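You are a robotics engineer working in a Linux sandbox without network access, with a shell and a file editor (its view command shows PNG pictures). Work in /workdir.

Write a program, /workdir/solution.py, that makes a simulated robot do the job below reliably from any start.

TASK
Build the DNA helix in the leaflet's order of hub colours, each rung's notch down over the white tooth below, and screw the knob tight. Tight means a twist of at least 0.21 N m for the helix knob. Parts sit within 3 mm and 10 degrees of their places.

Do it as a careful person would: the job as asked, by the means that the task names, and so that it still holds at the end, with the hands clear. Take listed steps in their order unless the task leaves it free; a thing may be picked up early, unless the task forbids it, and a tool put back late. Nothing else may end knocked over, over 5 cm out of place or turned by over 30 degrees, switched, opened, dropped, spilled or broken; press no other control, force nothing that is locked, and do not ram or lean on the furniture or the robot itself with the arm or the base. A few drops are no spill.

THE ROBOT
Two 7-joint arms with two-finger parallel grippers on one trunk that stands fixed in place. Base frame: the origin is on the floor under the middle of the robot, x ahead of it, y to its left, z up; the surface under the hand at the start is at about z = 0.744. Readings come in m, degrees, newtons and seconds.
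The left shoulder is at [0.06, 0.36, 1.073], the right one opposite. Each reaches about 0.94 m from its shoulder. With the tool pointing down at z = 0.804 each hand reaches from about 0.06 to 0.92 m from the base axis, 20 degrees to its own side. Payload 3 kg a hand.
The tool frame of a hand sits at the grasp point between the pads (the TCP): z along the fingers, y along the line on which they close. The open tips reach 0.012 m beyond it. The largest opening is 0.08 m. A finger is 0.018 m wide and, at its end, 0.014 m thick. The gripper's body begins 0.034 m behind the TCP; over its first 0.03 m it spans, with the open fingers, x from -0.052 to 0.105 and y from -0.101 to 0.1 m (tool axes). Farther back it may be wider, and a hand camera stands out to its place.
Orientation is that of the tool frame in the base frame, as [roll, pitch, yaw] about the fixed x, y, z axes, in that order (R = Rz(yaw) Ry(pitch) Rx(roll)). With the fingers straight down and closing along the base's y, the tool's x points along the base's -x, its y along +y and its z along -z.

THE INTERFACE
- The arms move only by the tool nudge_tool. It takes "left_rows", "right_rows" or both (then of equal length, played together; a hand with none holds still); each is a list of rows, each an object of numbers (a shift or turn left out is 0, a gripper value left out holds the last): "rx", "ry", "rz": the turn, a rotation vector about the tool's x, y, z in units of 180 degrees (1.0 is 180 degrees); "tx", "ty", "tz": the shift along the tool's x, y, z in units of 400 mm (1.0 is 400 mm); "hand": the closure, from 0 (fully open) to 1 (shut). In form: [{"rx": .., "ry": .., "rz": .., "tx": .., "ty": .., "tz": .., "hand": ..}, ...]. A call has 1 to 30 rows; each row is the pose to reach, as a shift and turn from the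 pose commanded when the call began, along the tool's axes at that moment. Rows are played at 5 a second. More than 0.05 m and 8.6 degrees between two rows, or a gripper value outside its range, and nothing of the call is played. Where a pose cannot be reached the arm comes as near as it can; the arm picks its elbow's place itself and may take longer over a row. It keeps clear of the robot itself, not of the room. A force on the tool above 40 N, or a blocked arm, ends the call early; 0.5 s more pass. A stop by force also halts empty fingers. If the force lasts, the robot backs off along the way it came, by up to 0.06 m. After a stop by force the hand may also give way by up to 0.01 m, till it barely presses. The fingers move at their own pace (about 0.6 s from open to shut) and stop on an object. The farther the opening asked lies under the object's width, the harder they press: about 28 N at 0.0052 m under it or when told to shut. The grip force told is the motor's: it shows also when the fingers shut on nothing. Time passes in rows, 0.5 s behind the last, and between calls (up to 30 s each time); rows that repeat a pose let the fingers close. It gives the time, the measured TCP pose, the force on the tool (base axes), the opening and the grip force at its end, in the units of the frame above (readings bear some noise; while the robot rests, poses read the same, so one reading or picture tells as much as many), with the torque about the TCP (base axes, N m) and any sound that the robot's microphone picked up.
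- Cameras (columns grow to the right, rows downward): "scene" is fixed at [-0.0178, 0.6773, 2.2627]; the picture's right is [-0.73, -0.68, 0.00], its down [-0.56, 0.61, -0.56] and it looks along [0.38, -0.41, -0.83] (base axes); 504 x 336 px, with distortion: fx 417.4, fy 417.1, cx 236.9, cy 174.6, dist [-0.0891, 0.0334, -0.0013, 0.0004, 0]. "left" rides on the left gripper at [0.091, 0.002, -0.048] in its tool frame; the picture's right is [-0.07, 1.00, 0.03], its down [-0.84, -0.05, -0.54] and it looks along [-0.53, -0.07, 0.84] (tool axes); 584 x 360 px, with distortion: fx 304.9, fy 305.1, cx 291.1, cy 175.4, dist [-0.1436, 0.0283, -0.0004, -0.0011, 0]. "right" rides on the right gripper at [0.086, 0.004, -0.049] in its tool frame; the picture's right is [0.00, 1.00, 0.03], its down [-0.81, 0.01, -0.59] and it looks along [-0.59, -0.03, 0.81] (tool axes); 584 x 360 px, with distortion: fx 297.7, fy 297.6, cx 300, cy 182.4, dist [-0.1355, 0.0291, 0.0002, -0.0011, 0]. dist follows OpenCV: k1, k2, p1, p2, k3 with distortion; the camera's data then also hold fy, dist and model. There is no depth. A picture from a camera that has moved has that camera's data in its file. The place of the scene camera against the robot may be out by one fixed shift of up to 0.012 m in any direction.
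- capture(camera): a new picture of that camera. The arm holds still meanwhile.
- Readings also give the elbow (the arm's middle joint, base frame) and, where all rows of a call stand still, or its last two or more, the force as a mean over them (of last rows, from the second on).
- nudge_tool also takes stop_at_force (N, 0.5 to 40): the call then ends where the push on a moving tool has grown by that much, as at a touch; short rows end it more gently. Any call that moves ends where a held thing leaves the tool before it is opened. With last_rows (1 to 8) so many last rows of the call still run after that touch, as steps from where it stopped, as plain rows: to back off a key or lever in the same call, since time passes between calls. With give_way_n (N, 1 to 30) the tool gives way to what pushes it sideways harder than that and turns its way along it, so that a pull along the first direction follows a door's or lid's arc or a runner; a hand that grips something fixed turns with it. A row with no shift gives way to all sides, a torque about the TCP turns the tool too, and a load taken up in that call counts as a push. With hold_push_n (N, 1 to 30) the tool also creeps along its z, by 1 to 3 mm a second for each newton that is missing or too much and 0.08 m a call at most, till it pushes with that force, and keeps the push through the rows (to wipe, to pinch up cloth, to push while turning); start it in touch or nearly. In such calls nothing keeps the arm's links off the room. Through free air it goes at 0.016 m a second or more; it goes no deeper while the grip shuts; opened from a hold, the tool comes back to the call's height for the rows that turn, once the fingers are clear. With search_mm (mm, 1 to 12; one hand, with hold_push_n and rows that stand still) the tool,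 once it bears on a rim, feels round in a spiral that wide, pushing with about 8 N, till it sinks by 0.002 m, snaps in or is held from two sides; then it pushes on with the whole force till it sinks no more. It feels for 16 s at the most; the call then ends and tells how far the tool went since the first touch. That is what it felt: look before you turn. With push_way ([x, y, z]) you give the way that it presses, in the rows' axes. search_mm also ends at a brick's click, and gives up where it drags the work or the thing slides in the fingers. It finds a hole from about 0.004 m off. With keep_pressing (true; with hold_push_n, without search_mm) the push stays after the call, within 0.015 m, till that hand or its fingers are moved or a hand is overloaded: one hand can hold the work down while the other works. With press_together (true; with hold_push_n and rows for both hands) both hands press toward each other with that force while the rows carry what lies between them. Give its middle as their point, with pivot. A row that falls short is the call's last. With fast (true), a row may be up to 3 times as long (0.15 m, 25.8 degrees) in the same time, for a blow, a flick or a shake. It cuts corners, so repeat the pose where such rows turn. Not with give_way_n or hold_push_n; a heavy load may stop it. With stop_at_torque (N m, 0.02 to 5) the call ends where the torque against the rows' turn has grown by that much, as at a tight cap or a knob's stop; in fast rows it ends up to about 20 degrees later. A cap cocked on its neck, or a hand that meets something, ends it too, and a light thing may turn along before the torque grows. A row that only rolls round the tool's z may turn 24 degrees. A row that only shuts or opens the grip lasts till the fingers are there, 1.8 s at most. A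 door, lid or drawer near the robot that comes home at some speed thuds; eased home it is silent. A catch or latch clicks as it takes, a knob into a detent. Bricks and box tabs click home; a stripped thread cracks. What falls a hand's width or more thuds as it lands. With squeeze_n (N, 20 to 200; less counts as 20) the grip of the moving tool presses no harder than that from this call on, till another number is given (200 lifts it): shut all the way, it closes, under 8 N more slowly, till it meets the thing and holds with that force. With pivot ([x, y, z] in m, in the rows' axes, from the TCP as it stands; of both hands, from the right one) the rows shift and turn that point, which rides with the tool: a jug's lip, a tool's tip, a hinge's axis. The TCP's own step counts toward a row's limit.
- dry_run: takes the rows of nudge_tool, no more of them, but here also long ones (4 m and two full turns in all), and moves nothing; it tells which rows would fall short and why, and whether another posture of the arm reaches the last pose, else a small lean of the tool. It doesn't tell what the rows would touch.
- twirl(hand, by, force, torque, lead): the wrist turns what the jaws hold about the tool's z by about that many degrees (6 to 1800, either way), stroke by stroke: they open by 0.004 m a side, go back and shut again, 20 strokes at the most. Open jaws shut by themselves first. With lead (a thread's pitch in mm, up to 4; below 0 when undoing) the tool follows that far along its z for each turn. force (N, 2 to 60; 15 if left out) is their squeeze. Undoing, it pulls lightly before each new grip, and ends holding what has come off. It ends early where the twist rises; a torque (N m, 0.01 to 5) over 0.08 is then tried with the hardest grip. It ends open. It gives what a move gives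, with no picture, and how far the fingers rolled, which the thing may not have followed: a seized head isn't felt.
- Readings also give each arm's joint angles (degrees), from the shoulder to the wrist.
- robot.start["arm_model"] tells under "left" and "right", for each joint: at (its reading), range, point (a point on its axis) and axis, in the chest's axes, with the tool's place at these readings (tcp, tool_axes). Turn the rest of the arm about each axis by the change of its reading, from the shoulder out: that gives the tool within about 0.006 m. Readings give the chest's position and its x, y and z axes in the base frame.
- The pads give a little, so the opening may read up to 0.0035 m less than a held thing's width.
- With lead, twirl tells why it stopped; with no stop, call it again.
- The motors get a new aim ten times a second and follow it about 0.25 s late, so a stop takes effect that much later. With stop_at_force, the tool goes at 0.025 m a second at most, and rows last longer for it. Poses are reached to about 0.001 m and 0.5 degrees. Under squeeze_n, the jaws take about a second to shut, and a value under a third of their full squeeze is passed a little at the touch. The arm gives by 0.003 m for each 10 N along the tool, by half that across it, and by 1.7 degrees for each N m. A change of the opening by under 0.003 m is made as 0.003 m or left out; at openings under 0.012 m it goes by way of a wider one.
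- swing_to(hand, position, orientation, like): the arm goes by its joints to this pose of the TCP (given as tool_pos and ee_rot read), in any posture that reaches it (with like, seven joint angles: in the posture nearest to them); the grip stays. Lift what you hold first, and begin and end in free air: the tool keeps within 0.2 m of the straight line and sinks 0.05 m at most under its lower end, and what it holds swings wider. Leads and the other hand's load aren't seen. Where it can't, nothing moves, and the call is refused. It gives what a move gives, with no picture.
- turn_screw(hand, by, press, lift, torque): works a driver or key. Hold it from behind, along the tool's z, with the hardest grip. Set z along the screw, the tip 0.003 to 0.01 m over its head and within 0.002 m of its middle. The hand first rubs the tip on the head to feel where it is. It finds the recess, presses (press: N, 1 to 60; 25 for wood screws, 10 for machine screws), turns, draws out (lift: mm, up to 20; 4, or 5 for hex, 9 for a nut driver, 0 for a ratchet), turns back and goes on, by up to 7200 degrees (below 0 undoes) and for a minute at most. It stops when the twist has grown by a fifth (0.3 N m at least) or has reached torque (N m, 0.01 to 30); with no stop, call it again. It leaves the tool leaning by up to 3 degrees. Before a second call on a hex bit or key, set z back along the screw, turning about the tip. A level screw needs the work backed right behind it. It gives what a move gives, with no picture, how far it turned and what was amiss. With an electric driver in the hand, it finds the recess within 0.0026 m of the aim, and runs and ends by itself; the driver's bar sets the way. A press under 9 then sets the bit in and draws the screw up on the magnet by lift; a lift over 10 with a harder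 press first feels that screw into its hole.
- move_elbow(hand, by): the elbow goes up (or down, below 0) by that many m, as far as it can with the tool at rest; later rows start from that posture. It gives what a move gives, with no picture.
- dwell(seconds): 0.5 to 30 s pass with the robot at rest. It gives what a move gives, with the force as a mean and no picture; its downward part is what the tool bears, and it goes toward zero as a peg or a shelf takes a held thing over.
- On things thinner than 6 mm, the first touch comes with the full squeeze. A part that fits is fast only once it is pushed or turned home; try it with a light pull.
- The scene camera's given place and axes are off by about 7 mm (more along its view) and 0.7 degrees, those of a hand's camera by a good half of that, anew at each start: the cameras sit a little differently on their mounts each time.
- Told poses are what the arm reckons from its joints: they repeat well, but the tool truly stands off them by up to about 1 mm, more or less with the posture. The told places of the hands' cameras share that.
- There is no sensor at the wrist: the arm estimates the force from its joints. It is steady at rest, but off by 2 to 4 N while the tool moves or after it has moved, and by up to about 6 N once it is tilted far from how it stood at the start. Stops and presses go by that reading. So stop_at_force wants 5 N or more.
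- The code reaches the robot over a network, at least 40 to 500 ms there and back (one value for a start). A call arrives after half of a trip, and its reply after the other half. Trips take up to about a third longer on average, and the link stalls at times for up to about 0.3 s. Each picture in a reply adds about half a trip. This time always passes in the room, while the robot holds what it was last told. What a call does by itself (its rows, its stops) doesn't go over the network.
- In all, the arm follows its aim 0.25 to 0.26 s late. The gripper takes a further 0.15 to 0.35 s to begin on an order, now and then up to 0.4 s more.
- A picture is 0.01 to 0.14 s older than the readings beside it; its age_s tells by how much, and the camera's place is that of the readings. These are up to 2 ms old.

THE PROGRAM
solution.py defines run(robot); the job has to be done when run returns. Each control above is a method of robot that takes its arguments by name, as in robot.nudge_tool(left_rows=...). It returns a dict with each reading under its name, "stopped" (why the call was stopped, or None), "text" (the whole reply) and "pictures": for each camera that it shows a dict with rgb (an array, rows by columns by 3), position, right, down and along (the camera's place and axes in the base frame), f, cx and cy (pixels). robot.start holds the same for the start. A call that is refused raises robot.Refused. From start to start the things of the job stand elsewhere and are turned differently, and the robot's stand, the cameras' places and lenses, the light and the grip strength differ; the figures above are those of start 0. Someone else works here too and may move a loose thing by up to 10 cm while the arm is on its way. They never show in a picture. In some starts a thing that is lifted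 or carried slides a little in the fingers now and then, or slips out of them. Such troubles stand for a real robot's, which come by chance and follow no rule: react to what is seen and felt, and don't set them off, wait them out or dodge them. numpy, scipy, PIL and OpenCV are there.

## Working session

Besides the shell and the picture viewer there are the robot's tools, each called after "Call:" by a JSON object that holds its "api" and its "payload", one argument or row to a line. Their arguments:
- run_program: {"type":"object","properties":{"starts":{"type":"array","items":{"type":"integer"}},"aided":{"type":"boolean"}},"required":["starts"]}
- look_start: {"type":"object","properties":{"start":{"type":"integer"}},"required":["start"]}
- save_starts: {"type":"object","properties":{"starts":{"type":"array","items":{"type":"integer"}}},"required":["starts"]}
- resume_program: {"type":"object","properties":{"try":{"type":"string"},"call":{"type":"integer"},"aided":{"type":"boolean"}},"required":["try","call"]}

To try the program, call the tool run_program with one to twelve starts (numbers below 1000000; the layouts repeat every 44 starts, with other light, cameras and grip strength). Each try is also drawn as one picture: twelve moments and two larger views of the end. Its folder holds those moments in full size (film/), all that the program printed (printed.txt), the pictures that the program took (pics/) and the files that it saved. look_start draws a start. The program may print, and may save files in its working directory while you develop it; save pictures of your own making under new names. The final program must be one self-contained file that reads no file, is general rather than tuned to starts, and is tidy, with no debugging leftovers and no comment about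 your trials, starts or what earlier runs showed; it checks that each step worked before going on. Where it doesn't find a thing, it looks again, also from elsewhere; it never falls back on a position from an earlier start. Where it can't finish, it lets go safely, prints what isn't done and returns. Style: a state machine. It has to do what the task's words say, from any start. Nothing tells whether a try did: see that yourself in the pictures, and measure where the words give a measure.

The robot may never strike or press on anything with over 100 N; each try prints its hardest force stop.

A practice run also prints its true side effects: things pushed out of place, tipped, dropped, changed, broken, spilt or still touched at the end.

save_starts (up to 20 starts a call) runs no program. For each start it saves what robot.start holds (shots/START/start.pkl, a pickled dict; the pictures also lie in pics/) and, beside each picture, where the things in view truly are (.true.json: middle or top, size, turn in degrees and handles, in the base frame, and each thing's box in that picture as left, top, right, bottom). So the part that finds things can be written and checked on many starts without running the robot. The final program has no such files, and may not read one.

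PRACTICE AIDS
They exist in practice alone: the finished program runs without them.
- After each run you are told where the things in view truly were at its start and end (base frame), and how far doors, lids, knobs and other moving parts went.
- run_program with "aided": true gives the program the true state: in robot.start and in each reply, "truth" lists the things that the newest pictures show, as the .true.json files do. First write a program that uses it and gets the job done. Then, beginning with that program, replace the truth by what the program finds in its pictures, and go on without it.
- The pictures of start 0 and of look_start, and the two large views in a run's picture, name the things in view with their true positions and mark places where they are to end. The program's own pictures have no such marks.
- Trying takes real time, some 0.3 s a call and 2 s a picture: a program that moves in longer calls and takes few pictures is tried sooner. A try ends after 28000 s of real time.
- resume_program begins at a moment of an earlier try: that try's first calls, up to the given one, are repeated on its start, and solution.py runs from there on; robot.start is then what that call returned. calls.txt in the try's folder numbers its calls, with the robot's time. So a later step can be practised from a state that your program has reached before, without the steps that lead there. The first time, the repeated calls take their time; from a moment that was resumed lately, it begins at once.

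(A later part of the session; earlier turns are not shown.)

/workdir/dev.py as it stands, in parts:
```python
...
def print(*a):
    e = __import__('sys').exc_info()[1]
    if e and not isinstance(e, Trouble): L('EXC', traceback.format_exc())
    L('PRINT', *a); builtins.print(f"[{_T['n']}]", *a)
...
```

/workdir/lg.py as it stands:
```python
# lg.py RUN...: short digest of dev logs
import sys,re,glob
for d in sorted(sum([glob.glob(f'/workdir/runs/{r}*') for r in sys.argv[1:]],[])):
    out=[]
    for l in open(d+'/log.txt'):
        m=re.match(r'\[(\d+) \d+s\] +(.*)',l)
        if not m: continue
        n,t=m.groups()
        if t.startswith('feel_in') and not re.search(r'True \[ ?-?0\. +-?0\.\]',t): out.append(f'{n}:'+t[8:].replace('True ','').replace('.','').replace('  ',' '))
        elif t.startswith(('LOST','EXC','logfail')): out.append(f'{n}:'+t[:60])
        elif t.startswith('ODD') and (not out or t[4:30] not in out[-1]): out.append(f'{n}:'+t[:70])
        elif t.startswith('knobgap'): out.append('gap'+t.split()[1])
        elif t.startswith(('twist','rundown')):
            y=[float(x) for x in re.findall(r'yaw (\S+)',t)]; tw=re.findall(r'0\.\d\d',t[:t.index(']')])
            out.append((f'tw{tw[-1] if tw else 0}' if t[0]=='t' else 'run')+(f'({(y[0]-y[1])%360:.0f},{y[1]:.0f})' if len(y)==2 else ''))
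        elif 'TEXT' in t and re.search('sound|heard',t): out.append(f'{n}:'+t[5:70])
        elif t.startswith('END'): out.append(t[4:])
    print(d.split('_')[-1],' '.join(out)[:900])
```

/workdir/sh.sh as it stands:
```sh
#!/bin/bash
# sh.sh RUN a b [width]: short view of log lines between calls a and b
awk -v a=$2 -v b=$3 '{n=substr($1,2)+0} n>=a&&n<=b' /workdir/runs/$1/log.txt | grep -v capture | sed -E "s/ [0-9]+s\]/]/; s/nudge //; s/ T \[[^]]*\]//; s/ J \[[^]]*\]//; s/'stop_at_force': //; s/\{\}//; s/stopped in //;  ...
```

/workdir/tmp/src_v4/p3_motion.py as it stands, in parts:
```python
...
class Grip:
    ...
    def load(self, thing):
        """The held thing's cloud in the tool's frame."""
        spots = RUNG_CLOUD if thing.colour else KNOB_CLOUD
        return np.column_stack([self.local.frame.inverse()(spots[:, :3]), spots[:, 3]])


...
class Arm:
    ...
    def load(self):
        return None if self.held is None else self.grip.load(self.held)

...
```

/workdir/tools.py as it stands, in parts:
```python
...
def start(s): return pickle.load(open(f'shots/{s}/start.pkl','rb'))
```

Call:
{"api": "run_program", "payload": {
  "starts": [7,16,19,32,42,37,11,13,35,46,69,68],
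  "aided": true
}}

```text
start 7: the program ran to its end; ended at 1429 s after 928 calls; force stops 0; side effects: none; picture: runs/025_start7/film.png
truly, at the start (base frame, m): helix stand middle [0.694, 0.013, 0.837], turned 101.0 degrees; helix rung middle [0.675, 0.372, 0.755], turned 88.0 degrees; helix rung middle [0.624, 0.208, 0.755], turned 105.0 degrees; helix rung middle [0.74, -0.175, 0.755], turned -85.0 degrees; helix rung middle [0.673, -0.317, 0.755], turned 94.0 degrees; helix rung middle [0.806, -0.168, 0.755], turned 90.0 degrees; helix rung middle [0.777, 0.223, 0.755], turned -84.0 degrees; helix rung middle [0.777, -0.304, 0.755], turned 74.0 degrees; helix rung middle [0.691, 0.217, 0.755], turned -91.0 degrees; helix rung middle [0.678, -0.156, 0.755], turned 106.0 degrees; helix rung middle [0.616, 0.356, 0.755], turned -85.0 degrees; helix knob middle [0.901, -0.293, 0.752], turned -49.0 degrees; left rung tray middle [0.686, 0.28, 0.75], turned -81.0 degrees; right rung tray middle [0.751, -0.244, 0.75], turned -87.0 degrees; helix leaflet middle [0.956, 0.047, 0.874], turned -81.0 degrees
truly, at the end (base frame, m): helix stand middle [0.695, 0.013, 0.837], turned 101.0 degrees; helix rung middle [0.695, 0.013, 0.852], turned -84.0 degrees; helix rung middle [0.695, 0.013, 0.792], turned 132.0 degrees; helix rung middle [0.695, 0.013, 0.807], turned 168.0 degrees; helix rung middle [0.694, 0.013, 0.912], turned 60.0 degrees; helix rung middle [0.694, 0.013, 0.822], turned -156.0 degrees; helix rung middle [0.694, 0.013, 0.897], turned 24.0 degrees; helix rung middle [0.695, 0.013, 0.867], turned -48.0 degrees; helix rung middle [0.694, 0.012, 0.882], turned -12.0 degrees; helix rung middle [0.694, 0.013, 0.777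], turned 96.0 degrees; helix rung middle [0.695, 0.013, 0.837], turned -120.0 degrees; helix knob middle [0.93, -0.222, 0.752], turned -48.0 degrees
[87] The leaflet's order: red, blue, green, yellow, yellow, red, green, blue, red, yellow
[739] FETCH: the knob did not come into the hand
[765] FETCH: the knob cannot be gripped
[787] FETCH: the knob cannot be gripped
[810] FETCH: the knob cannot be gripped
[833] FETCH: the knob cannot be gripped
[856] FETCH: the knob cannot be gripped
[879] FETCH: the knob cannot be gripped
[902] FETCH: the knob cannot be gripped
[925] FETCH: the knob cannot be gripped
[928] Not done: 0 rungs are still to be set, and the knob is not tight.
calls 928 clock 1429.0

start 16: the program ran to its end; ended at 1776 s after 1032 calls; force stops 0; side effects: none; picture: runs/025_start16/film.png
truly, at the start (base frame, m): helix stand middle [0.735, -0.246, 0.838], turned 76.0 degrees; helix rung middle [0.708, -0.44, 0.756], turned -120.0 degrees; helix rung middle [0.829, -0.049, 0.756], turned 68.0 degrees; helix rung middle [0.767, -0.606, 0.756], turned 9.0 degrees; helix rung middle [0.669, -0.044, 0.756], turned -92.0 degrees; helix rung middle [0.737, -0.046, 0.756], turned -96.0 degrees; helix rung middle [0.816, 0.103, 0.756], turned 169.0 degrees; helix rung middle [0.782, -0.417, 0.756], turned 95.0 degrees; helix rung middle [0.622, -0.458, 0.756], turned 106.0 degrees; helix rung middle [0.709, 0.086, 0.756], turned 69.0 degrees; helix rung middle [0.674, -0.575, 0.756], turned -128.0 degrees; helix knob middle [0.765, -0.514, 0.757], turned -112.0 degrees; right rung tray middle [0.711, -0.509, 0.75], turned -82.0 degrees
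truly, at the end (base frame, m): helix stand middle [0.735, -0.246, 0.838], turned 76.0 degrees; helix rung middle [0.736, -0.246, 0.853], turned -108.0 degrees; helix rung middle [0.736, -0.246, 0.793], turned 108.0 degrees; helix rung middle [0.736, -0.246, 0.808], turned 144.0 degrees; helix rung middle [0.736, -0.246, 0.913], turned 33.0 degrees; helix rung middle [0.736, -0.246, 0.838], turned -144.0 degrees; helix rung middle [0.736, -0.246, 0.898], turned -1.0 degrees; helix rung middle [0.736, -0.246, 0.868], turned -72.0 degrees; helix rung middle [0.736, -0.246, 0.883], turned -36.0 degrees; helix rung middle [0.736, -0.246, 0.778], turned 72.0 degrees; helix rung middle [0.736, -0.246, 0.823], turned -179.0 degrees; helix knob middle [0.735, -0.246, 0.929], turned -149.0 degrees
[87] The leaflet's order: red, blue, green, yellow, yellow, red, green, blue, red, yellow
[397] FETCH: the yellow rung is not where it was
[1032] The helix is built, and the knob took a twist of 0.34 N m.
calls 1032 clock 1776.1

start 19: the program ran to its end; ended at 1355 s after 897 calls; force stops 0; side effects: none; picture: runs/025_start19/film.png
truly, at the start (base frame, m): helix stand middle [0.69, 0.085, 0.827], turned -87.0 degrees; helix rung middle [0.707, 0.423, 0.745], turned -90.0 degrees; helix rung middle [0.648, 0.399, 0.745], turned 102.0 degrees; helix rung middle [0.704, 0.276, 0.745], turned 80.0 degrees; helix rung middle [0.641, 0.266, 0.745], turned -93.0 degrees; helix rung middle [0.767, -0.254, 0.745], turned 107.0 degrees; helix rung middle [0.785, 0.273, 0.745], turned 112.0 degrees; helix rung middle [0.689, -0.149, 0.745], turned -72.0 degrees; helix rung middle [0.832, -0.099, 0.745], turned 111.0 degrees; helix rung middle [0.772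, -0.098, 0.745], turned 103.0 degrees; helix rung middle [0.821, -0.218, 0.745], turned -68.0 degrees; helix knob middle [0.902, -0.242, 0.746], turned 131.0 degrees; right rung tray middle [0.791, -0.171, 0.739], turned -71.0 degrees; left rung tray middle [0.705, 0.337, 0.739], turned -86.0 degrees
truly, at the end (base frame, m): helix stand middle [0.69, 0.085, 0.827], turned -87.0 degrees; helix rung middle [0.69, 0.085, 0.767], turned -87.0 degrees; helix rung middle [0.69, 0.085, 0.782], turned -51.0 degrees; helix rung middle [0.69, 0.085, 0.797], turned -15.0 degrees; helix rung middle [0.69, 0.085, 0.812], turned 21.0 degrees; helix rung middle [0.69, 0.085, 0.826], turned 56.0 degrees; helix rung middle [0.69, 0.085, 0.841], turned 96.0 degrees; helix rung middle [0.69, 0.085, 0.856], turned 129.0 degrees; helix rung middle [0.69, 0.085, 0.871], turned 165.0 degrees; helix rung middle [0.69, 0.085, 0.886], turned -159.0 degrees; helix rung middle [0.69, 0.085, 0.901], turned -122.0 degrees; helix knob middle [0.902, -0.242, 0.746], turned 131.0 degrees; left rung tray middle [0.705, 0.337, 0.739], turned -86.0 degrees
[88] The leaflet's order: red, blue, green, yellow, yellow, red, green, blue, red, yellow
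[399] FETCH: the red rung did not come into the hand
[696] FETCH: the right arm was stopped: stopped in row 5 (right hand): the held thing left the tool; the commanded pose is now the measured one
[787] CHECK_RUNG: the left arm does not get to [0.646 0.084 1.005]
[798] RECOVER: the left arm does not get to [0.38  0.45  1.062]
[809] RECOVER: the left arm does not get to [0.38  0.45  1.062]
[820] RECOVER: the left arm does not get to [0.38  0.45  1.062]
[831] RECOVER: the left arm does not get to [0.38  0.45  1.062]
[842] RECOVER: the left arm does not get to [0.38  0.45  1.062]
[853] RECOVER: the left arm does not get to [0.38  0.45  1.062]
[864] RECOVER: the left arm does not get to [0.38  0.45  1.062]
[875] RECOVER: the left arm does not get to [0.38  0.45  1.062]
[886] RECOVER: the left arm does not get to [0.38  0.45  1.062]
[897] The hands are not clear: the left arm does not get to [0.38  0.45  1.062]
[897] Not done: 1 rungs are still to be set, and the knob is not tight.
calls 897 clock 1355.1

start 32: the program ran to its end; ended at 1945 s after 1107 calls; force stops 0; side effects: none; picture: runs/025_start32/film.png
truly, at the start (base frame, m): helix stand middle [0.703, -0.07, 0.832], turned -148.0 degrees; helix rung middle [0.682, 0.278, 0.75], turned 103.0 degrees; helix rung middle [0.75, -0.41, 0.75], turned -61.0 degrees; helix rung middle [0.725, 0.124, 0.75], turned 97.0 degrees; helix rung middle [0.775, 0.277, 0.75], turned -84.0 degrees; helix rung middle [0.835, -0.19, 0.75], turned 115.0 degrees; helix rung middle [0.844, 0.163, 0.75], turned -74.0 degrees; helix rung middle [0.702, -0.268, 0.75], turned 107.0 degrees; helix rung middle [0.823, -0.375, 0.75], turned -54.0 degrees; helix rung middle [0.789, 0.117, 0.75], turned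 98.0 degrees; helix rung middle [0.773, -0.237, 0.75], turned 119.0 degrees; helix knob middle [0.872, -0.282, 0.751], turned -34.0 degrees; left rung tray middle [0.77, 0.209, 0.745], turned -84.0 degrees; right rung tray middle [0.792, -0.294, 0.745], turned -67.0 degrees
truly, at the end (base frame, m): helix stand middle [0.703, -0.07, 0.832], turned -148.0 degrees; helix rung middle [0.703, -0.07, 0.772], turned -150.0 degrees; helix rung middle [0.703, -0.07, 0.877], turned 103.0 degrees; helix rung middle [0.703, -0.07, 0.862], turned 67.0 degrees; helix rung middle [0.702, -0.07, 0.817], turned -40.0 degrees; helix rung middle [0.703, -0.07, 0.907], turned 174.0 degrees; helix rung middle [0.703, -0.07, 0.892], turned 139.0 degrees; helix rung middle [0.703, -0.07, 0.802], turned -76.0 degrees; helix rung middle [0.703, -0.07, 0.787], turned -112.0 degrees; helix rung middle [0.703, -0.07, 0.847], turned 31.0 degrees; helix rung middle [0.703, -0.07, 0.832], turned -4.0 degrees; helix knob middle [0.703, -0.07, 0.923], turned -164.0 degrees
[87] The leaflet's order: red, blue, green, yellow, yellow, red, green, blue, red, yellow
[140] FETCH: the left arm was stopped: stopped in row 9 (left hand): the held thing left the tool; the commanded pose is now the measured one
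[279] ALIGN: the blue rung has slid in the fingers
[421] ALIGN: the yellow rung has slid in the fingers
[1107] The helix is built, and the knob took a twist of 0.36 N m.
calls 1107 clock 1944.7

start 42: the program ran to its end; ended at 1653 s after 924 calls; force stops 0; side effects: none; picture: runs/025_start42/film.png
truly, at the start (base frame, m): helix stand middle [0.741, -0.053, 0.835], turned -71.0 degrees; helix rung middle [0.831, -0.192, 0.753], turned 112.0 degrees; helix rung middle [0.781, 0.16, 0.753], turned 87.0 degrees; helix rung middle [0.742, 0.322, 0.753], turned 91.0 degrees; helix rung middle [0.713, -0.395, 0.753], turned -97.0 degrees; helix rung middle [0.812, 0.297, 0.753], turned 109.0 degrees; helix rung middle [0.627, 0.333, 0.749], turned -95.0 degrees; helix rung middle [0.755, -0.215, 0.753], turned -86.0 degrees; helix rung middle [0.68, -0.254, 0.753], turned -83.0 degrees; helix rung middle [0.78, -0.357, 0.753], turned -109.0 degrees; helix rung middle [0.715, 0.154, 0.753], turned 67.0 degrees; helix knob middle [0.911, -0.262, 0.75], turned -8.0 degrees; left rung tray middle [0.79, 0.217, 0.748], turned -102.0 degrees; right rung tray middle [0.768, -0.296, 0.748], turned -81.0 degrees
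truly, at the end (base frame, m): helix stand middle [0.742, -0.053, 0.835], turned -72.0 degrees; helix rung middle [0.741, -0.054, 0.85], turned 109.0 degrees; helix rung middle [0.741, -0.053, 0.88], turned -180.0 degrees; helix rung middle [0.741, -0.053, 0.805], turned 1.0 degrees; helix rung middle [0.741, -0.053, 0.91], turned -108.0 degrees; helix rung middle [0.741, -0.053, 0.835], turned 73.0 degrees; helix rung middle [0.742, -0.053, 0.775], turned -71.0 degrees; helix rung middle [0.741, -0.053, 0.865], turned 145.0 degrees; helix rung middle [0.741, -0.053, 0.79], turned -35.0 degrees; helix rung middle [0.741, -0.054, 0.895], turned -144.0 degrees; helix rung middle [0.741, -0.053, 0.82], turned 37.0 degrees; helix knob middle [0.742, -0.053, 0.926], turned -96.0 degrees
[87] The leaflet's order: red, blue, green, yellow, yellow, red, green, blue, red, yellow
[249] FETCH: the green rung did not come into the hand
[924] The helix is built, and the knob took a twist of 0.33 N m.
calls 924 clock 1652.7

start 37: the program ran to its end; ended at 1140 s after 766 calls; force stops 0; side effects: none; picture: runs/025_start37/film.png
truly, at the start (base frame, m): helix stand middle [0.563, 0.004, 0.836], turned 88.0 degrees; helix rung middle [0.616, -0.334, 0.754], turned -118.0 degrees; helix rung middle [0.645, 0.148, 0.754], turned 77.0 degrees; helix rung middle [0.68, 0.316, 0.754], turned 102.0 degrees; helix rung middle [0.536, -0.364, 0.754], turned 91.0 degrees; helix rung middle [0.605, -0.205, 0.754], turned 99.0 degrees; helix rung middle [0.715, 0.149, 0.754], turned 81.0 degrees; helix rung middle [0.534, -0.213, 0.754], turned 87.0 degrees; helix rung middle [0.589, 0.324, 0.754], turned -99.0 degrees; helix rung middle [0.683,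 -0.208, 0.754], turned -110.0 degrees; helix rung middle [0.581, 0.185, 0.754], turned -76.0 degrees; helix knob middle [0.693, -0.354, 0.755], turned 97.0 degrees; left rung tray middle [0.653, 0.227, 0.749], turned -102.0 degrees; right rung tray middle [0.617, -0.298, 0.749], turned -90.0 degrees; helix leaflet middle [0.893, -0.058, 0.873], turned -97.0 degrees
truly, at the end (base frame, m): helix stand middle [0.563, 0.004, 0.836], turned 88.0 degrees; helix rung middle [0.616, -0.334, 0.754], turned -118.0 degrees; helix rung middle [0.563, 0.004, 0.791], turned 121.0 degrees; helix rung middle [0.564, 0.004, 0.806], turned 155.0 degrees; helix rung middle [0.564, 0.004, 0.821], turned -167.0 degrees; helix rung middle [0.605, -0.205, 0.754], turned 99.0 degrees; helix rung middle [0.564, 0.004, 0.776], turned 85.0 degrees; helix rung middle [0.534, -0.213, 0.754], turned 87.0 degrees; helix rung middle [0.589, 0.324, 0.754], turned -99.0 degrees; helix rung middle [0.683, -0.208, 0.754], turned -110.0 degrees; helix rung middle [0.319, 0.042, 0.75], turned -44.0 degrees; helix knob middle [0.693, -0.354, 0.755], turned 97.0 degrees; right rung tray middle [0.617, -0.298, 0.749], turned -90.0 degrees
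[87] The leaflet's order: red, blue, green, yellow, yellow, red, green, blue, red, yellow
[222] FETCH: the blue rung did not come into the hand
[260] FETCH: the blue rung did not come into the hand
[301] FETCH: the blue rung did not come into the hand
[340] FETCH: the blue rung did not come into the hand
[548] FETCH: the yellow rung did not come into the hand
[576] FETCH: the yellow rung did not come into the hand
[603] FETCH: no free way for the left hand
[629] FETCH: no free way for the left hand
[655] FETCH: no free way for the left hand
[681] FETCH: no free way for the left hand
[707] FETCH: no free way for the left hand
[735] FETCH: no free way for the left hand
[763] FETCH: no free way for the left hand
[766] Not done: 6 rungs are still to be set, and the knob is not tight.
calls 766 clock 1139.9

start 11: the program ran to its end; ended at 1614 s after 1026 calls; force stops 0; side effects: none; picture: runs/025_start11/film.png
truly, at the start (base frame, m): helix stand middle [0.577, -0.096, 0.833], turned -84.0 degrees; helix rung middle [0.778, 0.103, 0.751], turned 102.0 degrees; helix rung middle [0.679, -0.273, 0.751], turned -96.0 degrees; helix rung middle [0.618, -0.257, 0.751], turned -87.0 degrees; helix rung middle [0.684, 0.246, 0.751], turned 113.0 degrees; helix rung middle [0.534, -0.305, 0.751], turned 92.0 degrees; helix rung middle [0.657, -0.407, 0.751], turned -140.0 degrees; helix rung middle [0.611, 0.219, 0.751], turned -59.0 degrees; helix rung middle [0.635, 0.088, 0.751], turned 79.0 degrees; helix rung middle [0.569, -0.44, 0.751], turned 125.0 degrees; helix rung middle [0.711, 0.115, 0.751], turned -85.0 degrees; helix knob middle [0.679, -0.456, 0.752], turned 157.0 degrees; right rung tray middle [0.62, -0.345, 0.745],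 turned -82.0 degrees; left rung tray middle [0.689, 0.174, 0.745], turned -80.0 degrees
truly, at the end (base frame, m): helix stand middle [0.577, -0.096, 0.833], turned -84.0 degrees; helix rung middle [0.577, -0.096, 0.847], turned 97.0 degrees; helix rung middle [0.577, -0.096, 0.877], turned 169.0 degrees; helix rung middle [0.577, -0.096, 0.862], turned 132.0 degrees; helix rung middle [0.578, -0.096, 0.817], turned 25.0 degrees; helix rung middle [0.534, -0.305, 0.751], turned 92.0 degrees; helix rung middle [0.408, -0.083, 0.747], turned -142.0 degrees; helix rung middle [0.577, -0.096, 0.802], turned -11.0 degrees; helix rung middle [0.577, -0.096, 0.787], turned -47.0 degrees; helix rung middle [0.577, -0.097, 0.772], turned -83.0 degrees; helix rung middle [0.577, -0.097, 0.832], turned 61.0 degrees; helix knob middle [0.679, -0.456, 0.752], turned 157.0 degrees; right rung tray middle [0.62, -0.345, 0.745], turned -82.0 degrees
[86] The leaflet's order: red, blue, green, yellow, yellow, red, green, blue, red, yellow
[655] FETCH: the right arm does not get to [ 0.379 -0.104  0.779]
[689] FETCH: the right arm does not get to [ 0.379 -0.105  0.779]
[726] FETCH: the right arm does not get to [ 0.379 -0.105  0.779]
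[761] FETCH: the right arm does not get to [ 0.379 -0.105  0.779]
[796] FETCH: the right arm does not get to [ 0.379 -0.104  0.779]
[855] FETCH: the right arm does not get to [ 0.379 -0.104  0.779]
[924] FETCH: no red rung is to be seen
[985] FETCH: the right arm does not get to [ 0.379 -0.104  0.779]
[1020] FETCH: the right arm does not get to [ 0.379 -0.105  0.779]
[1026] Not done: 2 rungs are still to be set, and the knob is not tight.
calls 1026 clock 1614.0

start 13: the program ran to its end; ended at 1717 s after 970 calls; force stops 0; side effects: none; picture: runs/025_start13/film.png
truly, at the start (base frame, m): helix stand middle [0.754, -0.077, 0.826], turned -66.0 degrees; helix rung middle [0.656, 0.117, 0.744], turned 82.0 degrees; helix rung middle [0.88, -0.267, 0.744], turned -75.0 degrees; helix rung middle [0.719, -0.403, 0.744], turned 98.0 degrees; helix rung middle [0.781, -0.261, 0.744], turned 86.0 degrees; helix rung middle [0.67, 0.247, 0.744], turned -96.0 degrees; helix rung middle [0.789, -0.415, 0.744], turned 114.0 degrees; helix rung middle [0.798, 0.113, 0.744], turned -115.0 degrees; helix rung middle [0.739, 0.115, 0.744], turned 71.0 degrees; helix rung middle [0.735, 0.253, 0.744], turned -80.0 degrees; helix rung middle [0.722, -0.255, 0.744], turned 85.0 degrees; helix knob middle [0.891, -0.439, 0.745], turned 135.0 degrees
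truly, at the end (base frame, m): helix stand middle [0.755, -0.074, 0.826], turned -69.0 degrees; helix rung middle [0.756, -0.074, 0.886], turned -142.0 degrees; helix rung middle [0.756, -0.074, 0.781], turned -33.0 degrees; helix rung middle [0.756, -0.074, 0.856], turned 146.0 degrees; helix rung middle [0.755, -0.074, 0.901], turned -107.0 degrees; helix rung middle [0.756, -0.074, 0.811], turned 40.0 degrees; helix rung middle [0.756, -0.074, 0.841], turned 111.0 degrees; helix rung middle [0.756, -0.074, 0.796], turned 4.0 degrees; helix rung middle [0.756, -0.074, 0.871], turned -178.0 degrees; helix rung middle [0.755, -0.074, 0.766], turned -69.0 degrees; helix rung middle [0.756, -0.074, 0.826], turned 75.0 degrees; helix knob middle [0.755, -0.074, 0.917], turned 49.0 degrees
[90] The leaflet's order: red, blue, green, yellow, yellow, red, green, blue, red, yellow
[139] FETCH: the left arm was stopped: stopped in row 6 (left hand): the held thing left the tool; the commanded pose is now the measured one
[970] The helix is built, and the knob took a twist of 0.35 N m.
calls 970 clock 1717.2

start 35: the program ran to its end; ended at 1742 s after 953 calls; force stops 0; side effects: none; picture: runs/025_start35/film.png
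truly, at the start (base frame, m): helix stand middle [0.7, -0.044, 0.837], turned -155.0 degrees; helix rung middle [0.695, 0.156, 0.755], turned -66.0 degrees; helix rung middle [0.705, 0.301, 0.755], turned 103.0 degrees; helix rung middle [0.78, 0.153, 0.755], turned -70.0 degrees; helix rung middle [0.864, -0.207, 0.755], turned -78.0 degrees; helix rung middle [0.637, 0.124, 0.755], turned -75.0 degrees; helix rung middle [0.829, -0.386, 0.755], turned 114.0 degrees; helix rung middle [0.713, -0.247, 0.755], turned 117.0 degrees; helix rung middle [0.774, -0.407, 0.755], turned 110.0 degrees; helix rung middle [0.626, 0.274, 0.755], turned 103.0 degrees; helix rung middle [0.777, -0.23, 0.755], turned -67.0 degrees; helix knob middle [0.905, -0.359, 0.756], turned -16.0 degrees; left rung tray middle [0.711, 0.21, 0.75], turned -87.0 degrees
truly, at the end (base frame, m): helix stand middle [0.699, -0.044, 0.837], turned -155.0 degrees; helix rung middle [0.7, -0.044, 0.852], turned 27.0 degrees; helix rung middle [0.699, -0.044, 0.792], turned -117.0 degrees; helix rung middle [0.699, -0.043, 0.807], turned -81.0 degrees; helix rung middle [0.699, -0.044, 0.822], turned -45.0 degrees; helix rung middle [0.699, -0.044, 0.837], turned -9.0 degrees; helix rung middle [0.699, -0.043, 0.897], turned 134.0 degrees; helix rung middle [0.699, -0.044, 0.867], turned 60.0 degrees; helix rung middle [0.699, -0.044, 0.882], turned 99.0 degrees; helix rung middle [0.699, -0.043, 0.777], turned -153.0 degrees; helix rung middle [0.699, -0.044, 0.912], turned 171.0 degrees; helix knob middle [0.7, -0.044, 0.928], turned -74.0 degrees
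[89] The leaflet's order: red, blue, green, yellow, yellow, red, green, blue, red, yellow
[499] FETCH: the green rung is not where it was
[953] The helix is built, and the knob took a twist of 0.32 N m.
calls 953 clock 1742.3

start 46: the program ran to its end; ended at 1893 s after 1031 calls; force stops 0; side effects: none; picture: runs/025_start46/film.png
truly, at the start (base frame, m): helix stand middle [0.649, -0.043, 0.835], turned 25.0 degrees; helix rung middle [0.711, -0.216, 0.753], turned 108.0 degrees; helix rung middle [0.789, -0.219, 0.753], turned 125.0 degrees; helix rung middle [0.741, -0.359, 0.753], turned 97.0 degrees; helix rung middle [0.858, -0.206, 0.753], turned -67.0 degrees; helix rung middle [0.776, 0.193, 0.753], turned 112.0 degrees; helix rung middle [0.8, -0.372, 0.753], turned 97.0 degrees; helix rung middle [0.63, 0.142, 0.753], turned -71.0 degrees; helix rung middle [0.663, 0.302, 0.753], turned -58.0 degrees; helix rung middle [0.591, 0.29, 0.753], turned -67.0 degrees; helix rung middle [0.695, 0.175, 0.753], turned -57.0 degrees; helix knob middle [0.866, -0.299, 0.754], turned 7.0 degrees; left rung tray middle [0.679, 0.221, 0.748], turned -71.0 degrees
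truly, at the end (base frame, m): helix stand middle [0.65, -0.044, 0.835], turned 25.0 degrees; helix rung middle [0.65, -0.044, 0.85], turned -156.0 degrees; helix rung middle [0.65, -0.043, 0.88], turned -85.0 degrees; helix rung middle [0.65, -0.043, 0.865], turned -121.0 degrees; helix rung middle [0.65, -0.043, 0.835], turned 168.0 degrees; helix rung middle [0.65, -0.044, 0.82], turned 131.0 degrees; helix rung middle [0.65, -0.044, 0.895], turned -49.0 degrees; helix rung middle [0.65, -0.043, 0.805], turned 95.0 degrees; helix rung middle [0.65, -0.044, 0.79], turned 59.0 degrees; helix rung middle [0.649, -0.043, 0.775], turned 24.0 degrees; helix rung middle [0.65, -0.044, 0.91], turned -13.0 degrees; helix knob middle [0.65, -0.044, 0.926], turned -81.0 degrees
[87] The leaflet's order: red, blue, green, yellow, yellow, red, green, blue, red, yellow
[206] FETCH: the blue rung did not come into the hand
[449] FETCH: the left arm was stopped: stopped in row 6 (left hand): the held thing left the tool; the commanded pose is now the measured one
[676] FETCH: the right arm was stopped: stopped in row 24 (right hand): the held thing left the tool; the commanded pose is now the measured one
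[1031] The helix is built, and the knob took a twist of 0.36 N m.
calls 1031 clock 1892.6

start 69: the program ran to its end; ended at 1649 s after 1035 calls; force stops 0; side effects: none; picture: runs/025_start69/film.png
truly, at the start (base frame, m): helix stand middle [0.683, -0.043, 0.844], turned 119.0 degrees; helix rung middle [0.783, -0.184, 0.762], turned 102.0 degrees; helix rung middle [0.701, -0.193, 0.762], turned 111.0 degrees; helix rung middle [0.844, -0.331, 0.762], turned 122.0 degrees; helix rung middle [0.774, -0.331, 0.762], turned 134.0 degrees; helix rung middle [0.727, 0.316, 0.762], turned -132.0 degrees; helix rung middle [0.734, 0.168, 0.762], turned -67.0 degrees; helix rung middle [0.793, 0.181, 0.762], turned -75.0 degrees; helix rung middle [0.842, -0.128, 0.762], turned -67.0 degrees; helix rung middle [0.643, 0.146, 0.762], turned -78.0 degrees; helix rung middle [0.648, 0.318, 0.762], turned -125.0 degrees; helix knob middle [0.91, -0.276, 0.763], turned 30.0 degrees; right rung tray middle [0.808, -0.245, 0.757], turned -67.0 degrees; left rung tray middle [0.717, 0.24, 0.757], turned -85.0 degrees
truly, at the end (base frame, m): helix stand middle [0.684, -0.043, 0.844], turned 119.0 degrees; helix rung middle [0.683, -0.043, 0.784], turned 123.0 degrees; helix rung middle [0.684, -0.043, 0.889], turned 14.0 degrees; helix rung middle [0.684, -0.043, 0.814], turned -165.0 degrees; helix rung middle [0.684, -0.043, 0.919], turned 84.0 degrees; helix rung middle [0.684, -0.043, 0.844], turned -94.0 degrees; helix rung middle [0.684, -0.043, 0.859], turned -58.0 degrees; helix rung middle [0.684, -0.043, 0.874], turned -22.0 degrees; helix rung middle [0.684, -0.043, 0.799], turned 159.0 degrees; helix rung middle [0.684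, -0.043, 0.904], turned 51.0 degrees; helix rung middle [0.684, -0.043, 0.829], turned -130.0 degrees; helix knob middle [0.684, -0.043, 0.935], turned -69.0 degrees
[87] The leaflet's order: red, blue, green, yellow, yellow, red, green, blue, red, yellow
[363] FETCH: the left arm was stopped: stopped in row 4 (left hand): the held thing left the tool; the commanded pose is now the measured one
[495] FETCH: the left arm was stopped: stopped in row 5 (left hand): the held thing left the tool; the commanded pose is now the measured one
[1035] The helix is built, and the knob took a twist of 0.33 N m.
calls 1035 clock 1648.9

start 68: the program ran to its end; ended at 1546 s after 837 calls; force stops 0; side effects: none; picture: runs/025_start68/film.png
truly, at the start (base frame, m): helix stand middle [0.689, -0.273, 0.835], turned -48.0 degrees; helix rung middle [0.786, -0.069, 0.753], turned -86.0 degrees; helix rung middle [0.599, -0.435, 0.753], turned -92.0 degrees; helix rung middle [0.677, -0.447, 0.753], turned -91.0 degrees; helix rung middle [0.642, -0.577, 0.753], turned -99.0 degrees; helix rung middle [0.72, -0.054, 0.753], turned -104.0 degrees; helix rung middle [0.849, -0.085, 0.753], turned -94.0 degrees; helix rung middle [0.57, -0.578, 0.753], turned 74.0 degrees; helix rung middle [0.897, 0.091, 0.753], turned 156.0 degrees; helix rung middle [0.772, 0.072, 0.753], turned 74.0 degrees; helix rung middle [0.745, -0.485, 0.753], turned -103.0 degrees; helix knob middle [0.796, -0.584, 0.75], turned 114.0 degrees; right rung tray middle [0.664, -0.521, 0.748], turned -100.0 degrees; left rung tray middle [0.804, -0.01, 0.748], turned -111.0 degrees
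truly, at the end (base frame, m): helix stand middle [0.689, -0.273, 0.835], turned -48.0 degrees; helix rung middle [0.688, -0.273, 0.775], turned -49.0 degrees; helix rung middle [0.689, -0.273, 0.79], turned -13.0 degrees; helix rung middle [0.689, -0.273, 0.805], turned 23.0 degrees; helix rung middle [0.689, -0.274, 0.82], turned 59.0 degrees; helix rung middle [0.72, -0.054, 0.753], turned -104.0 degrees; helix rung middle [0.849, -0.085, 0.753], turned -94.0 degrees; helix rung middle [0.689, -0.273, 0.865], turned 167.0 degrees; helix rung middle [0.897, 0.091, 0.753], turned 156.0 degrees; helix rung middle [0.689, -0.273, 0.85], turned 131.0 degrees; helix rung middle [0.689, -0.273, 0.835], turned 95.0 degrees; helix knob middle [0.796, -0.584, 0.75], turned 114.0 degrees; right rung tray middle [0.664, -0.521, 0.748], turned -100.0 degrees
[85] The leaflet's order: red, blue, green, yellow, yellow, red, green, blue, red, yellow
[242] FETCH: the right arm was stopped: stopped in row 6 (right hand): the held thing left the tool; the commanded pose is now the measured one
[367] FETCH: the yellow rung did not come into the hand
[675] FETCH: the blue rung cannot be gripped
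[695] FETCH: the blue rung cannot be gripped
[714] FETCH: the blue rung cannot be gripped
[733] FETCH: the blue rung cannot be gripped
[752] FETCH: the blue rung cannot be gripped
[771] FETCH: the blue rung cannot be gripped
[790] FETCH: the blue rung cannot be gripped
[811] FETCH: the blue rung cannot be gripped
[833] FETCH: the blue rung cannot be gripped
[837] Not done: 3 rungs are still to be set, and the knob is not tight.
calls 837 clock 1546.0
```

```bash
cd /workdir; python lg.py 025 | cut -c1-420; ./sh.sh 025_start11 640 655 200; grep "^\[65[0-5] " runs/025_start11/log.txt | grep -o "J \[.*\]" | head -3
```

```text
start11 cpu 103
start13 139:LOST red rung 0.0 gap7.23 run(181,-66) gap-0.37 tw0.34(118,-69) gap-0.64 cpu 55
start16 566:33 [-1 0] 640:11 [-1 -0] 806:33 [-1 0] gap6.76 run(326,76) gap-0.71 tw0.07(206,76) gap-1.01 tw0.33(135,76) gap-1.27 cpu 48
start19 697:LOST yellow rung 0.0 cpu 52
start32 140:LOST red rung 0.0 194:11 [-1 -0] 624:33 [ 1 -0] gap7.04 run(103,-148) gap-0.38 tw0.28(355,-148) gap-0.67 tw0.36(344,-148) gap-0.65 cpu 67
start35 gap7.44 run(86,-155) gap-0.43 tw0.31(81,-155) gap-0.65 cpu 59
start37 217:LOST blue rung 0.0 543:LOST yellow rung 0.0 cpu 84
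start42 gap6.88 run(121,-71) gap-0.05 tw0.09(4,-71) gap-0.58 tw0.32(336,-72) gap-0.52 cpu 53
start46 163:33 [0 1] 421:11 [-2 -0] 449:LOST yellow rung 0.0 677:LOST blue rung 0.0 788:11 [1 1] gap7.83 run(265,25) gap0.02 tw0.36(254,25) gap-0.04 cpu 58
start68 243:LOST blue rung 0.0 cpu 77
start69 363:LOST yellow rung 0.0 495:LOST green rung 0.0 823:33 [-2 -0] gap7.02 run(289,119) gap-0.42 tw0.29(180,119) gap-0.73 tw0.32(172,119) gap-0.67 cpu 57
start7 cpu 75
[640] r 3 [0.4268,-0.0871,0.8675] [-179.8,-7.9,-141.2] F [2.3,-0.3,1.4] op 0.0281 
[641] r 1 [0.4269,-0.087,0.8675] [-179.8,-7.9,-141.2] F [2.3,-0.3,1.6] op 0.0799 
[642] r 1 [0.4269,-0.087,0.8675] [-179.8,-7.9,-141.2] F [2.3,-0.2,1.6] op 0.0799 
[643] r 1 [0.4269,-0.087,0.8675] [-179.8,-7.9,-141.2] F [2.3,-0.2,1.6] op 0.0799 
[644] close red [ 0.4076 -0.0829 0.7367] -142.9 true [0.408,-0.083,0.747] yaw -142.0 tilt 0 z [0.737,0.756]
[645] r 1 [0.4269,-0.087,0.8675] [-179.8,-7.9,-141.2] F [2.3,-0.2,1.6] op 0.0255 
[646] r 1 [0.4269,-0.087,0.8675] [-179.8,-7.9,-141.2] F [2.3,-0.2,1.7] op 0.0255 
[647] r 6 [0.3796,-0.1039,0.8033] [-179.9,27.0,-142.8] F [3.0,-0.4,2.3] op 0.0255 
[648] r 1 [0.3796,-0.1038,0.803] [-179.9,26.9,-142.8] F [3.4,-0.4,2.4] op 0.0255 
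[649] fit pick_up d [ 0.5 -0.3 0. ] [0. 0. 0.7] sup 0.67 209 | at [ 0.407 -0.0829 0.7367] -142.2 true [0.408,-0.083,0.747] yaw -142.0 tilt 0 z [0.737,0.756]
[650] r 2 [0.3793,-0.1038,0.798] [-179.9,26.9,-142.8] F [1.8,-1.4,2.0] op 0.0255 
[651] r 2 [0.3793,-0.1039,0.7979] [-179.9,26.9,-142.8] F [1.8,-1.4,2.0] op 0.0255 
[652] r 2 [0.3798,-0.1029,0.794] [179.8,26.2,-142.9] F [1.9,-0.8,2.3] op 0.0255 
[653] r 2 [0.3799,-0.103,0.7942] [179.8,26.3,-142.9] F [1.8,-0.9,2.3] op 0.0255 
[654] r 2 [0.38,-0.1029,0.792] [179.8,26.2,-142.9] F [2.6,-0.8,2.4] op 0.0255 
[655] r 2 [0.38,-0.1029,0.7921] [179.8,26.3,-142.9] F [2.6,-0.8,2.4] op 0.0255 
[655] PRINT FETCH: the right arm does not get to [ 0.379 -0.104 0.779]
[655] STATE recover level 8
J [42, 22, -3, 164, 0, -33, 2]
J [42, 22, -3, 164, 0, -33, 2]
J [42, 23, -2, 163, 0, -32, 2]
```

```bash
cd /workdir && python - <<'EOF'
import pickle
d=pickle.load(open('shots/0/start.pkl','rb'))
for s in ('left','right'): print([j['range'] for j in d['arm_model'][s]['joints']] if 'joints' in d['arm_model'][s] else d['arm_model'][s])
EOF
cat > sj.sh <<'EOF'
#!/bin/bash
# like sh.sh but with joints and without forces
awk -v a=$2 -v b=$3 '{n=substr($1,2)+0} n>=a&&n<=b' /workdir/runs/$1/log.txt | grep -v capture | sed -E "s/ [0-9]+s\]/]/; s/nudge //; s/ T \[[^]]*\]//; s/ F \[[^]]*\]//; s/'stop_at_force': //; s/\{\}//; s/stopped in //; s/\((left|right) hand\): the//; s/  +/ /g; s/, /,/g" | grep -v "^\[[0-9]*\] [lr] 1 " | cut -c1-${4:-150}
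EOF
chmod +x sj.sh; ./sj.sh 025_start19 755 792 230 | grep -v "threaded"; grep -c . runs/025_start11/calls.txt; sed -n 650,651p runs/025_start11/calls.txt | cut -c1-400
```

```text
{'at': [13.2, -2.47, 4.9, 119.7, 0.18, 62.83, 17.98], 'range': [[-164.0, 164.0], [-99.0, 99.0], [-164.0, 164.0], [6.0, 174.0], [-164.0, 164.0], [-33.0, 179.0], [-209.0, 119.0]], 'point': [[0.06, 0.36, 0.0], [0.06, 0.36, 0.0], [0.0468, 0.3631, 0.3157], [0.1251, 0.3375, 0.3192], [0.4856, 0.2201, 0.2168], [0.4856, 0.2201, 0.2168], [0.5692, 0.193, 0.1097]], 'axis': [[0.0, 0.0, -1.0], [0.2284, 0.9736, 0.0], [0.0419, -0.0098, -0.9991], [0.3106, 0.9505, 0.0037], [-0.8457, 0.2746, 0.4577], [0.3093, 0.951, 0.001], [0.0008, -0.0013, 1.0]], 'slides': [False, False, False, False, False, False, False], 'tcp': [0.5692, 0.1931, 0.0097], 'tool_axes': [[-1.0, 0.0006, 0.0008], [0.0006, 1.0, 0.0013], [-0.0008, 0.0013, -1.0]]}
{'at': [6.68, -4.86, 5.32, 120.61, 0.5, 64.21, 11.77], 'range': [[-164.0, 164.0], [-99.0, 99.0], [-164.0, 164.0], [6.0, 174.0], [-164.0, 164.0], [-33.0, 179.0], [-209.0, 119.0]], 'point': [[0.06, -0.36, 0.0], [0.06, -0.36, 0.0], [0.0334, -0.3631, 0.3149], [0.1138, -0.346, 0.3218], [0.4873, -0.2675, 0.2292], [0.4873, -0.2675, 0.2292], [0.5735, -0.2495, 0.1222]], 'axis': [[0.0, 0.0, 1.0], [-0.1164, 0.9932, 0.0], [-0.0842, -0.0099, 0.9964], [-0.2076, 0.9782, -0.0079], [0.8816, 0.1836, -0.4348], [-0.2039, 0.979, -0.0001], [0.0003, 0.0, -1.0]], 'slides': [False, False, False, False, False, False, False], 'tcp': [0.5735, -0.2495, 0.0222], 'tool_axes': [[-1.0, 0.0001, -0.0003], [0.0001, 1.0, 0.0], [0.0003, 0.0, -1.0]]}
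[755] r 6 [0.4874,0.0344,0.7981] [-179.9,26.7,170.0] op 0.0112 J [48,31,-5,123,-62,21,112] 
[755] pick True right w 0.0114 tilt 27.0 op 0.026 cost 0.0 true [0.522,0.028,0.791] yaw 170.0 tilt 0 z [0.781,0.8]
[755] STATE align level 9
[756] r 16 [0.6713,0.0548,0.9669] [179.8,27.1,-122.8] op 0.0112 J [-5,39,42,100,-25,27,-12] 
[757] move_ r 0 {'hand': 'right','by': 0.3} [0.6713,0.0552,0.9672] [-180.0,27.0,-122.7] op 0.0112 J [29,30,5,100,19,26,-40] 
[758] r 4 [0.6713,0.0552,0.9474] [-180.0,26.9,-122.7] op 0.0112 J [29,32,6,101,20,24,-41] 
[759] l 10 [0.5415,0.1965,0.9698] [-179.9,52.2,147.4] op 0.0801 J [121,-18,-108,159,-9,-33,-19] 
[760] move_ l 0 {'hand': 'left','by': 0.3} [0.5416,0.1967,0.9697] [-179.9,52.1,147.5] op 0.0801 J [121,-18,-108,159,-9,-33,-19] 
[762] fit sight_held d [ 1. 0. -0.9] [ 0. -0.2 0. ] sup 0.82 142 | at [0.6897 0.0841 0.9301] -122.7 true [0.69,0.084,0.94] yaw -123.0 tilt 0 z [0.93,0.95]
[762] rod [ 0.5812 0.8137 -0. ] -0.4
[764] rod [-0.8766 0.4812 0. ] 0.2
[764] STATE thread level 9
[765] r 3 [0.6711,0.055,0.9472] [-180.0,26.9,-122.7] op 0.0112 J [29,32,6,101,20,24,-41] 
[766] r 14 {6.0} [0.6715,0.0552,0.935] [-180.0,26.9,-122.7] op 0.0112 J [29,33,6,101,20,23,-41] STOP row 13 force on the tool changed by as much as was asked; the 
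[767] r 4 {6.0} [0.6713,0.0551,0.9339] [-179.9,27.3,-122.2] op 0.0112 J [28,33,6,101,20,22,-42] 
[767] feel_in 33 True [0. 0.]
[769] fit sight_held d [ 1.3 0. -1.3] [ 0. -0.2 0. ] sup 0.83 138 | at [0.6895 0.0841 0.9166] -122.2 true [0.69,0.084,0.927] yaw -122.0 tilt 1 z [0.916,0.937]
[770] r 4 [0.6712,0.0552,0.9278] [-179.9,27.3,-122.2] op 0.0112 J [28,34,7,101,20,22,-42] 
[771] r 8 {6.0} [0.6712,0.0553,0.9202] [-179.9,27.1,-122.3] op 0.0112 J [28,34,7,101,20,21,-42] STOP row 7 force on the tool changed by as much as was asked; the 
[772] r 4 {6.0} [0.6713,0.0552,0.9204] [179.9,27.1,-122.3] op 0.0112 J [28,34,7,101,20,22,-42] 
[772] feel_in 11 True [0. 0.]
[773] r 2 {8.0} [0.6711,0.0553,0.9195] [179.9,27.2,-122.3] op 0.0112 J [28,34,7,101,20,21,-43] 
[774] r 10 {6.0} [0.6713,0.0553,0.9111] [179.9,27.2,-122.3] op 0.0112 J [28,35,7,101,20,21,-43] 
[777] r 8 [0.6528,0.0255,0.9766] [179.9,27.2,-122.3] op 0.0262 J [26,24,8,108,21,25,-43] 
[777] STATE check_rung level 9
[778] r 15 [0.381,-0.4517,1.0628] [179.8,-0.2,-179.8] op 0.0262 J [-1,-40,-14,156,-10,64,-8] 
[779] l 10 [0.5712,0.1636,0.9794] [-179.9,40.4,161.2] op 0.0801 J [163,-7,-130,144,58,-15,-50] 
[780] l 2 [0.5711,0.1646,0.9794] [-179.9,40.3,161.2] op 0.0801 J [163,-6,-131,144,58,-15,-50] 
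[781] move_ l 0 {'hand': 'left','by': 0.3} [0.5711,0.1646,0.9794] [-179.9,40.3,161.2] op 0.0801 J [163,-6,-130,144,58,-15,-50] 
[782] l 8 [0.5872,0.1478,0.9845] [-179.7,33.8,168.6] op 0.0801 J [164,-23,-124,117,114,-32,-107] 
[783] l 2 [0.5871,0.1475,0.9846] [-179.7,33.8,169.1] op 0.0801 J [164,-23,-124,117,114,-33,-106] 
[784] move_ l 0 {'hand': 'left','by': 0.3} [0.5871,0.1475,0.9847] [-179.7,33.8,169.1] op 0.0801 J [164,-23,-124,117,114,-33,-106] 
[785] l 6 [0.5869,0.1478,0.9856] [-179.2,33.5,169.4] op 0.0801 J [163,-23,-124,116,115,-33,-108] 
[786] l 2 [0.5869,0.1478,0.9856] [-179.3,33.5,169.4] op 0.0801 J [163,-23,-124,116,115,-33,-108] 
[787] move_ l 0 {'hand': 'left','by': 0.3} [0.5869,0.1478,0.9856] [-179.3,33.5,169.4] op 0.0801 J [163,-23,-124,116,115,-33,-108] 
[787] PRINT CHECK_RUNG: the left arm does not get to [0.646 0.084 1.005]
[787] STATE recover level 9
[788] l 2 {8.0} [0.587,0.1478,0.9856] [-179.3,33.5,169.4] op 0.0801 J [163,-23,-124,116,115,-33,-108] 
[789] r 2 {8.0} [0.3809,-0.4515,1.0629] [179.8,-0.2,-179.8] op 0.0262 J [-1,-40,-14,156,-10,64,-8] 
[790] l 11 [0.5212,0.2444,1.0097] [-178.9,24.1,172.9] op 0.0801 J [152,-6,-132,120,164,-32,-157] 
[791] l 2 [0.5212,0.2445,1.0096] [-178.9,24.1,172.9] op 0.0801 J [152,-6,-132,120,164,-32,-157] 
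[792] move_ l 0 {'hand': 'left','by': 0.3} [0.5212,0.2445,1.0096] [-178.9,24.1,172.9] op 0.0801 J [152,-6,-132,120,164,-32,-157] 
1026
650 1067.2 s nudge_tool
651 1068.3 s nudge_tool
```

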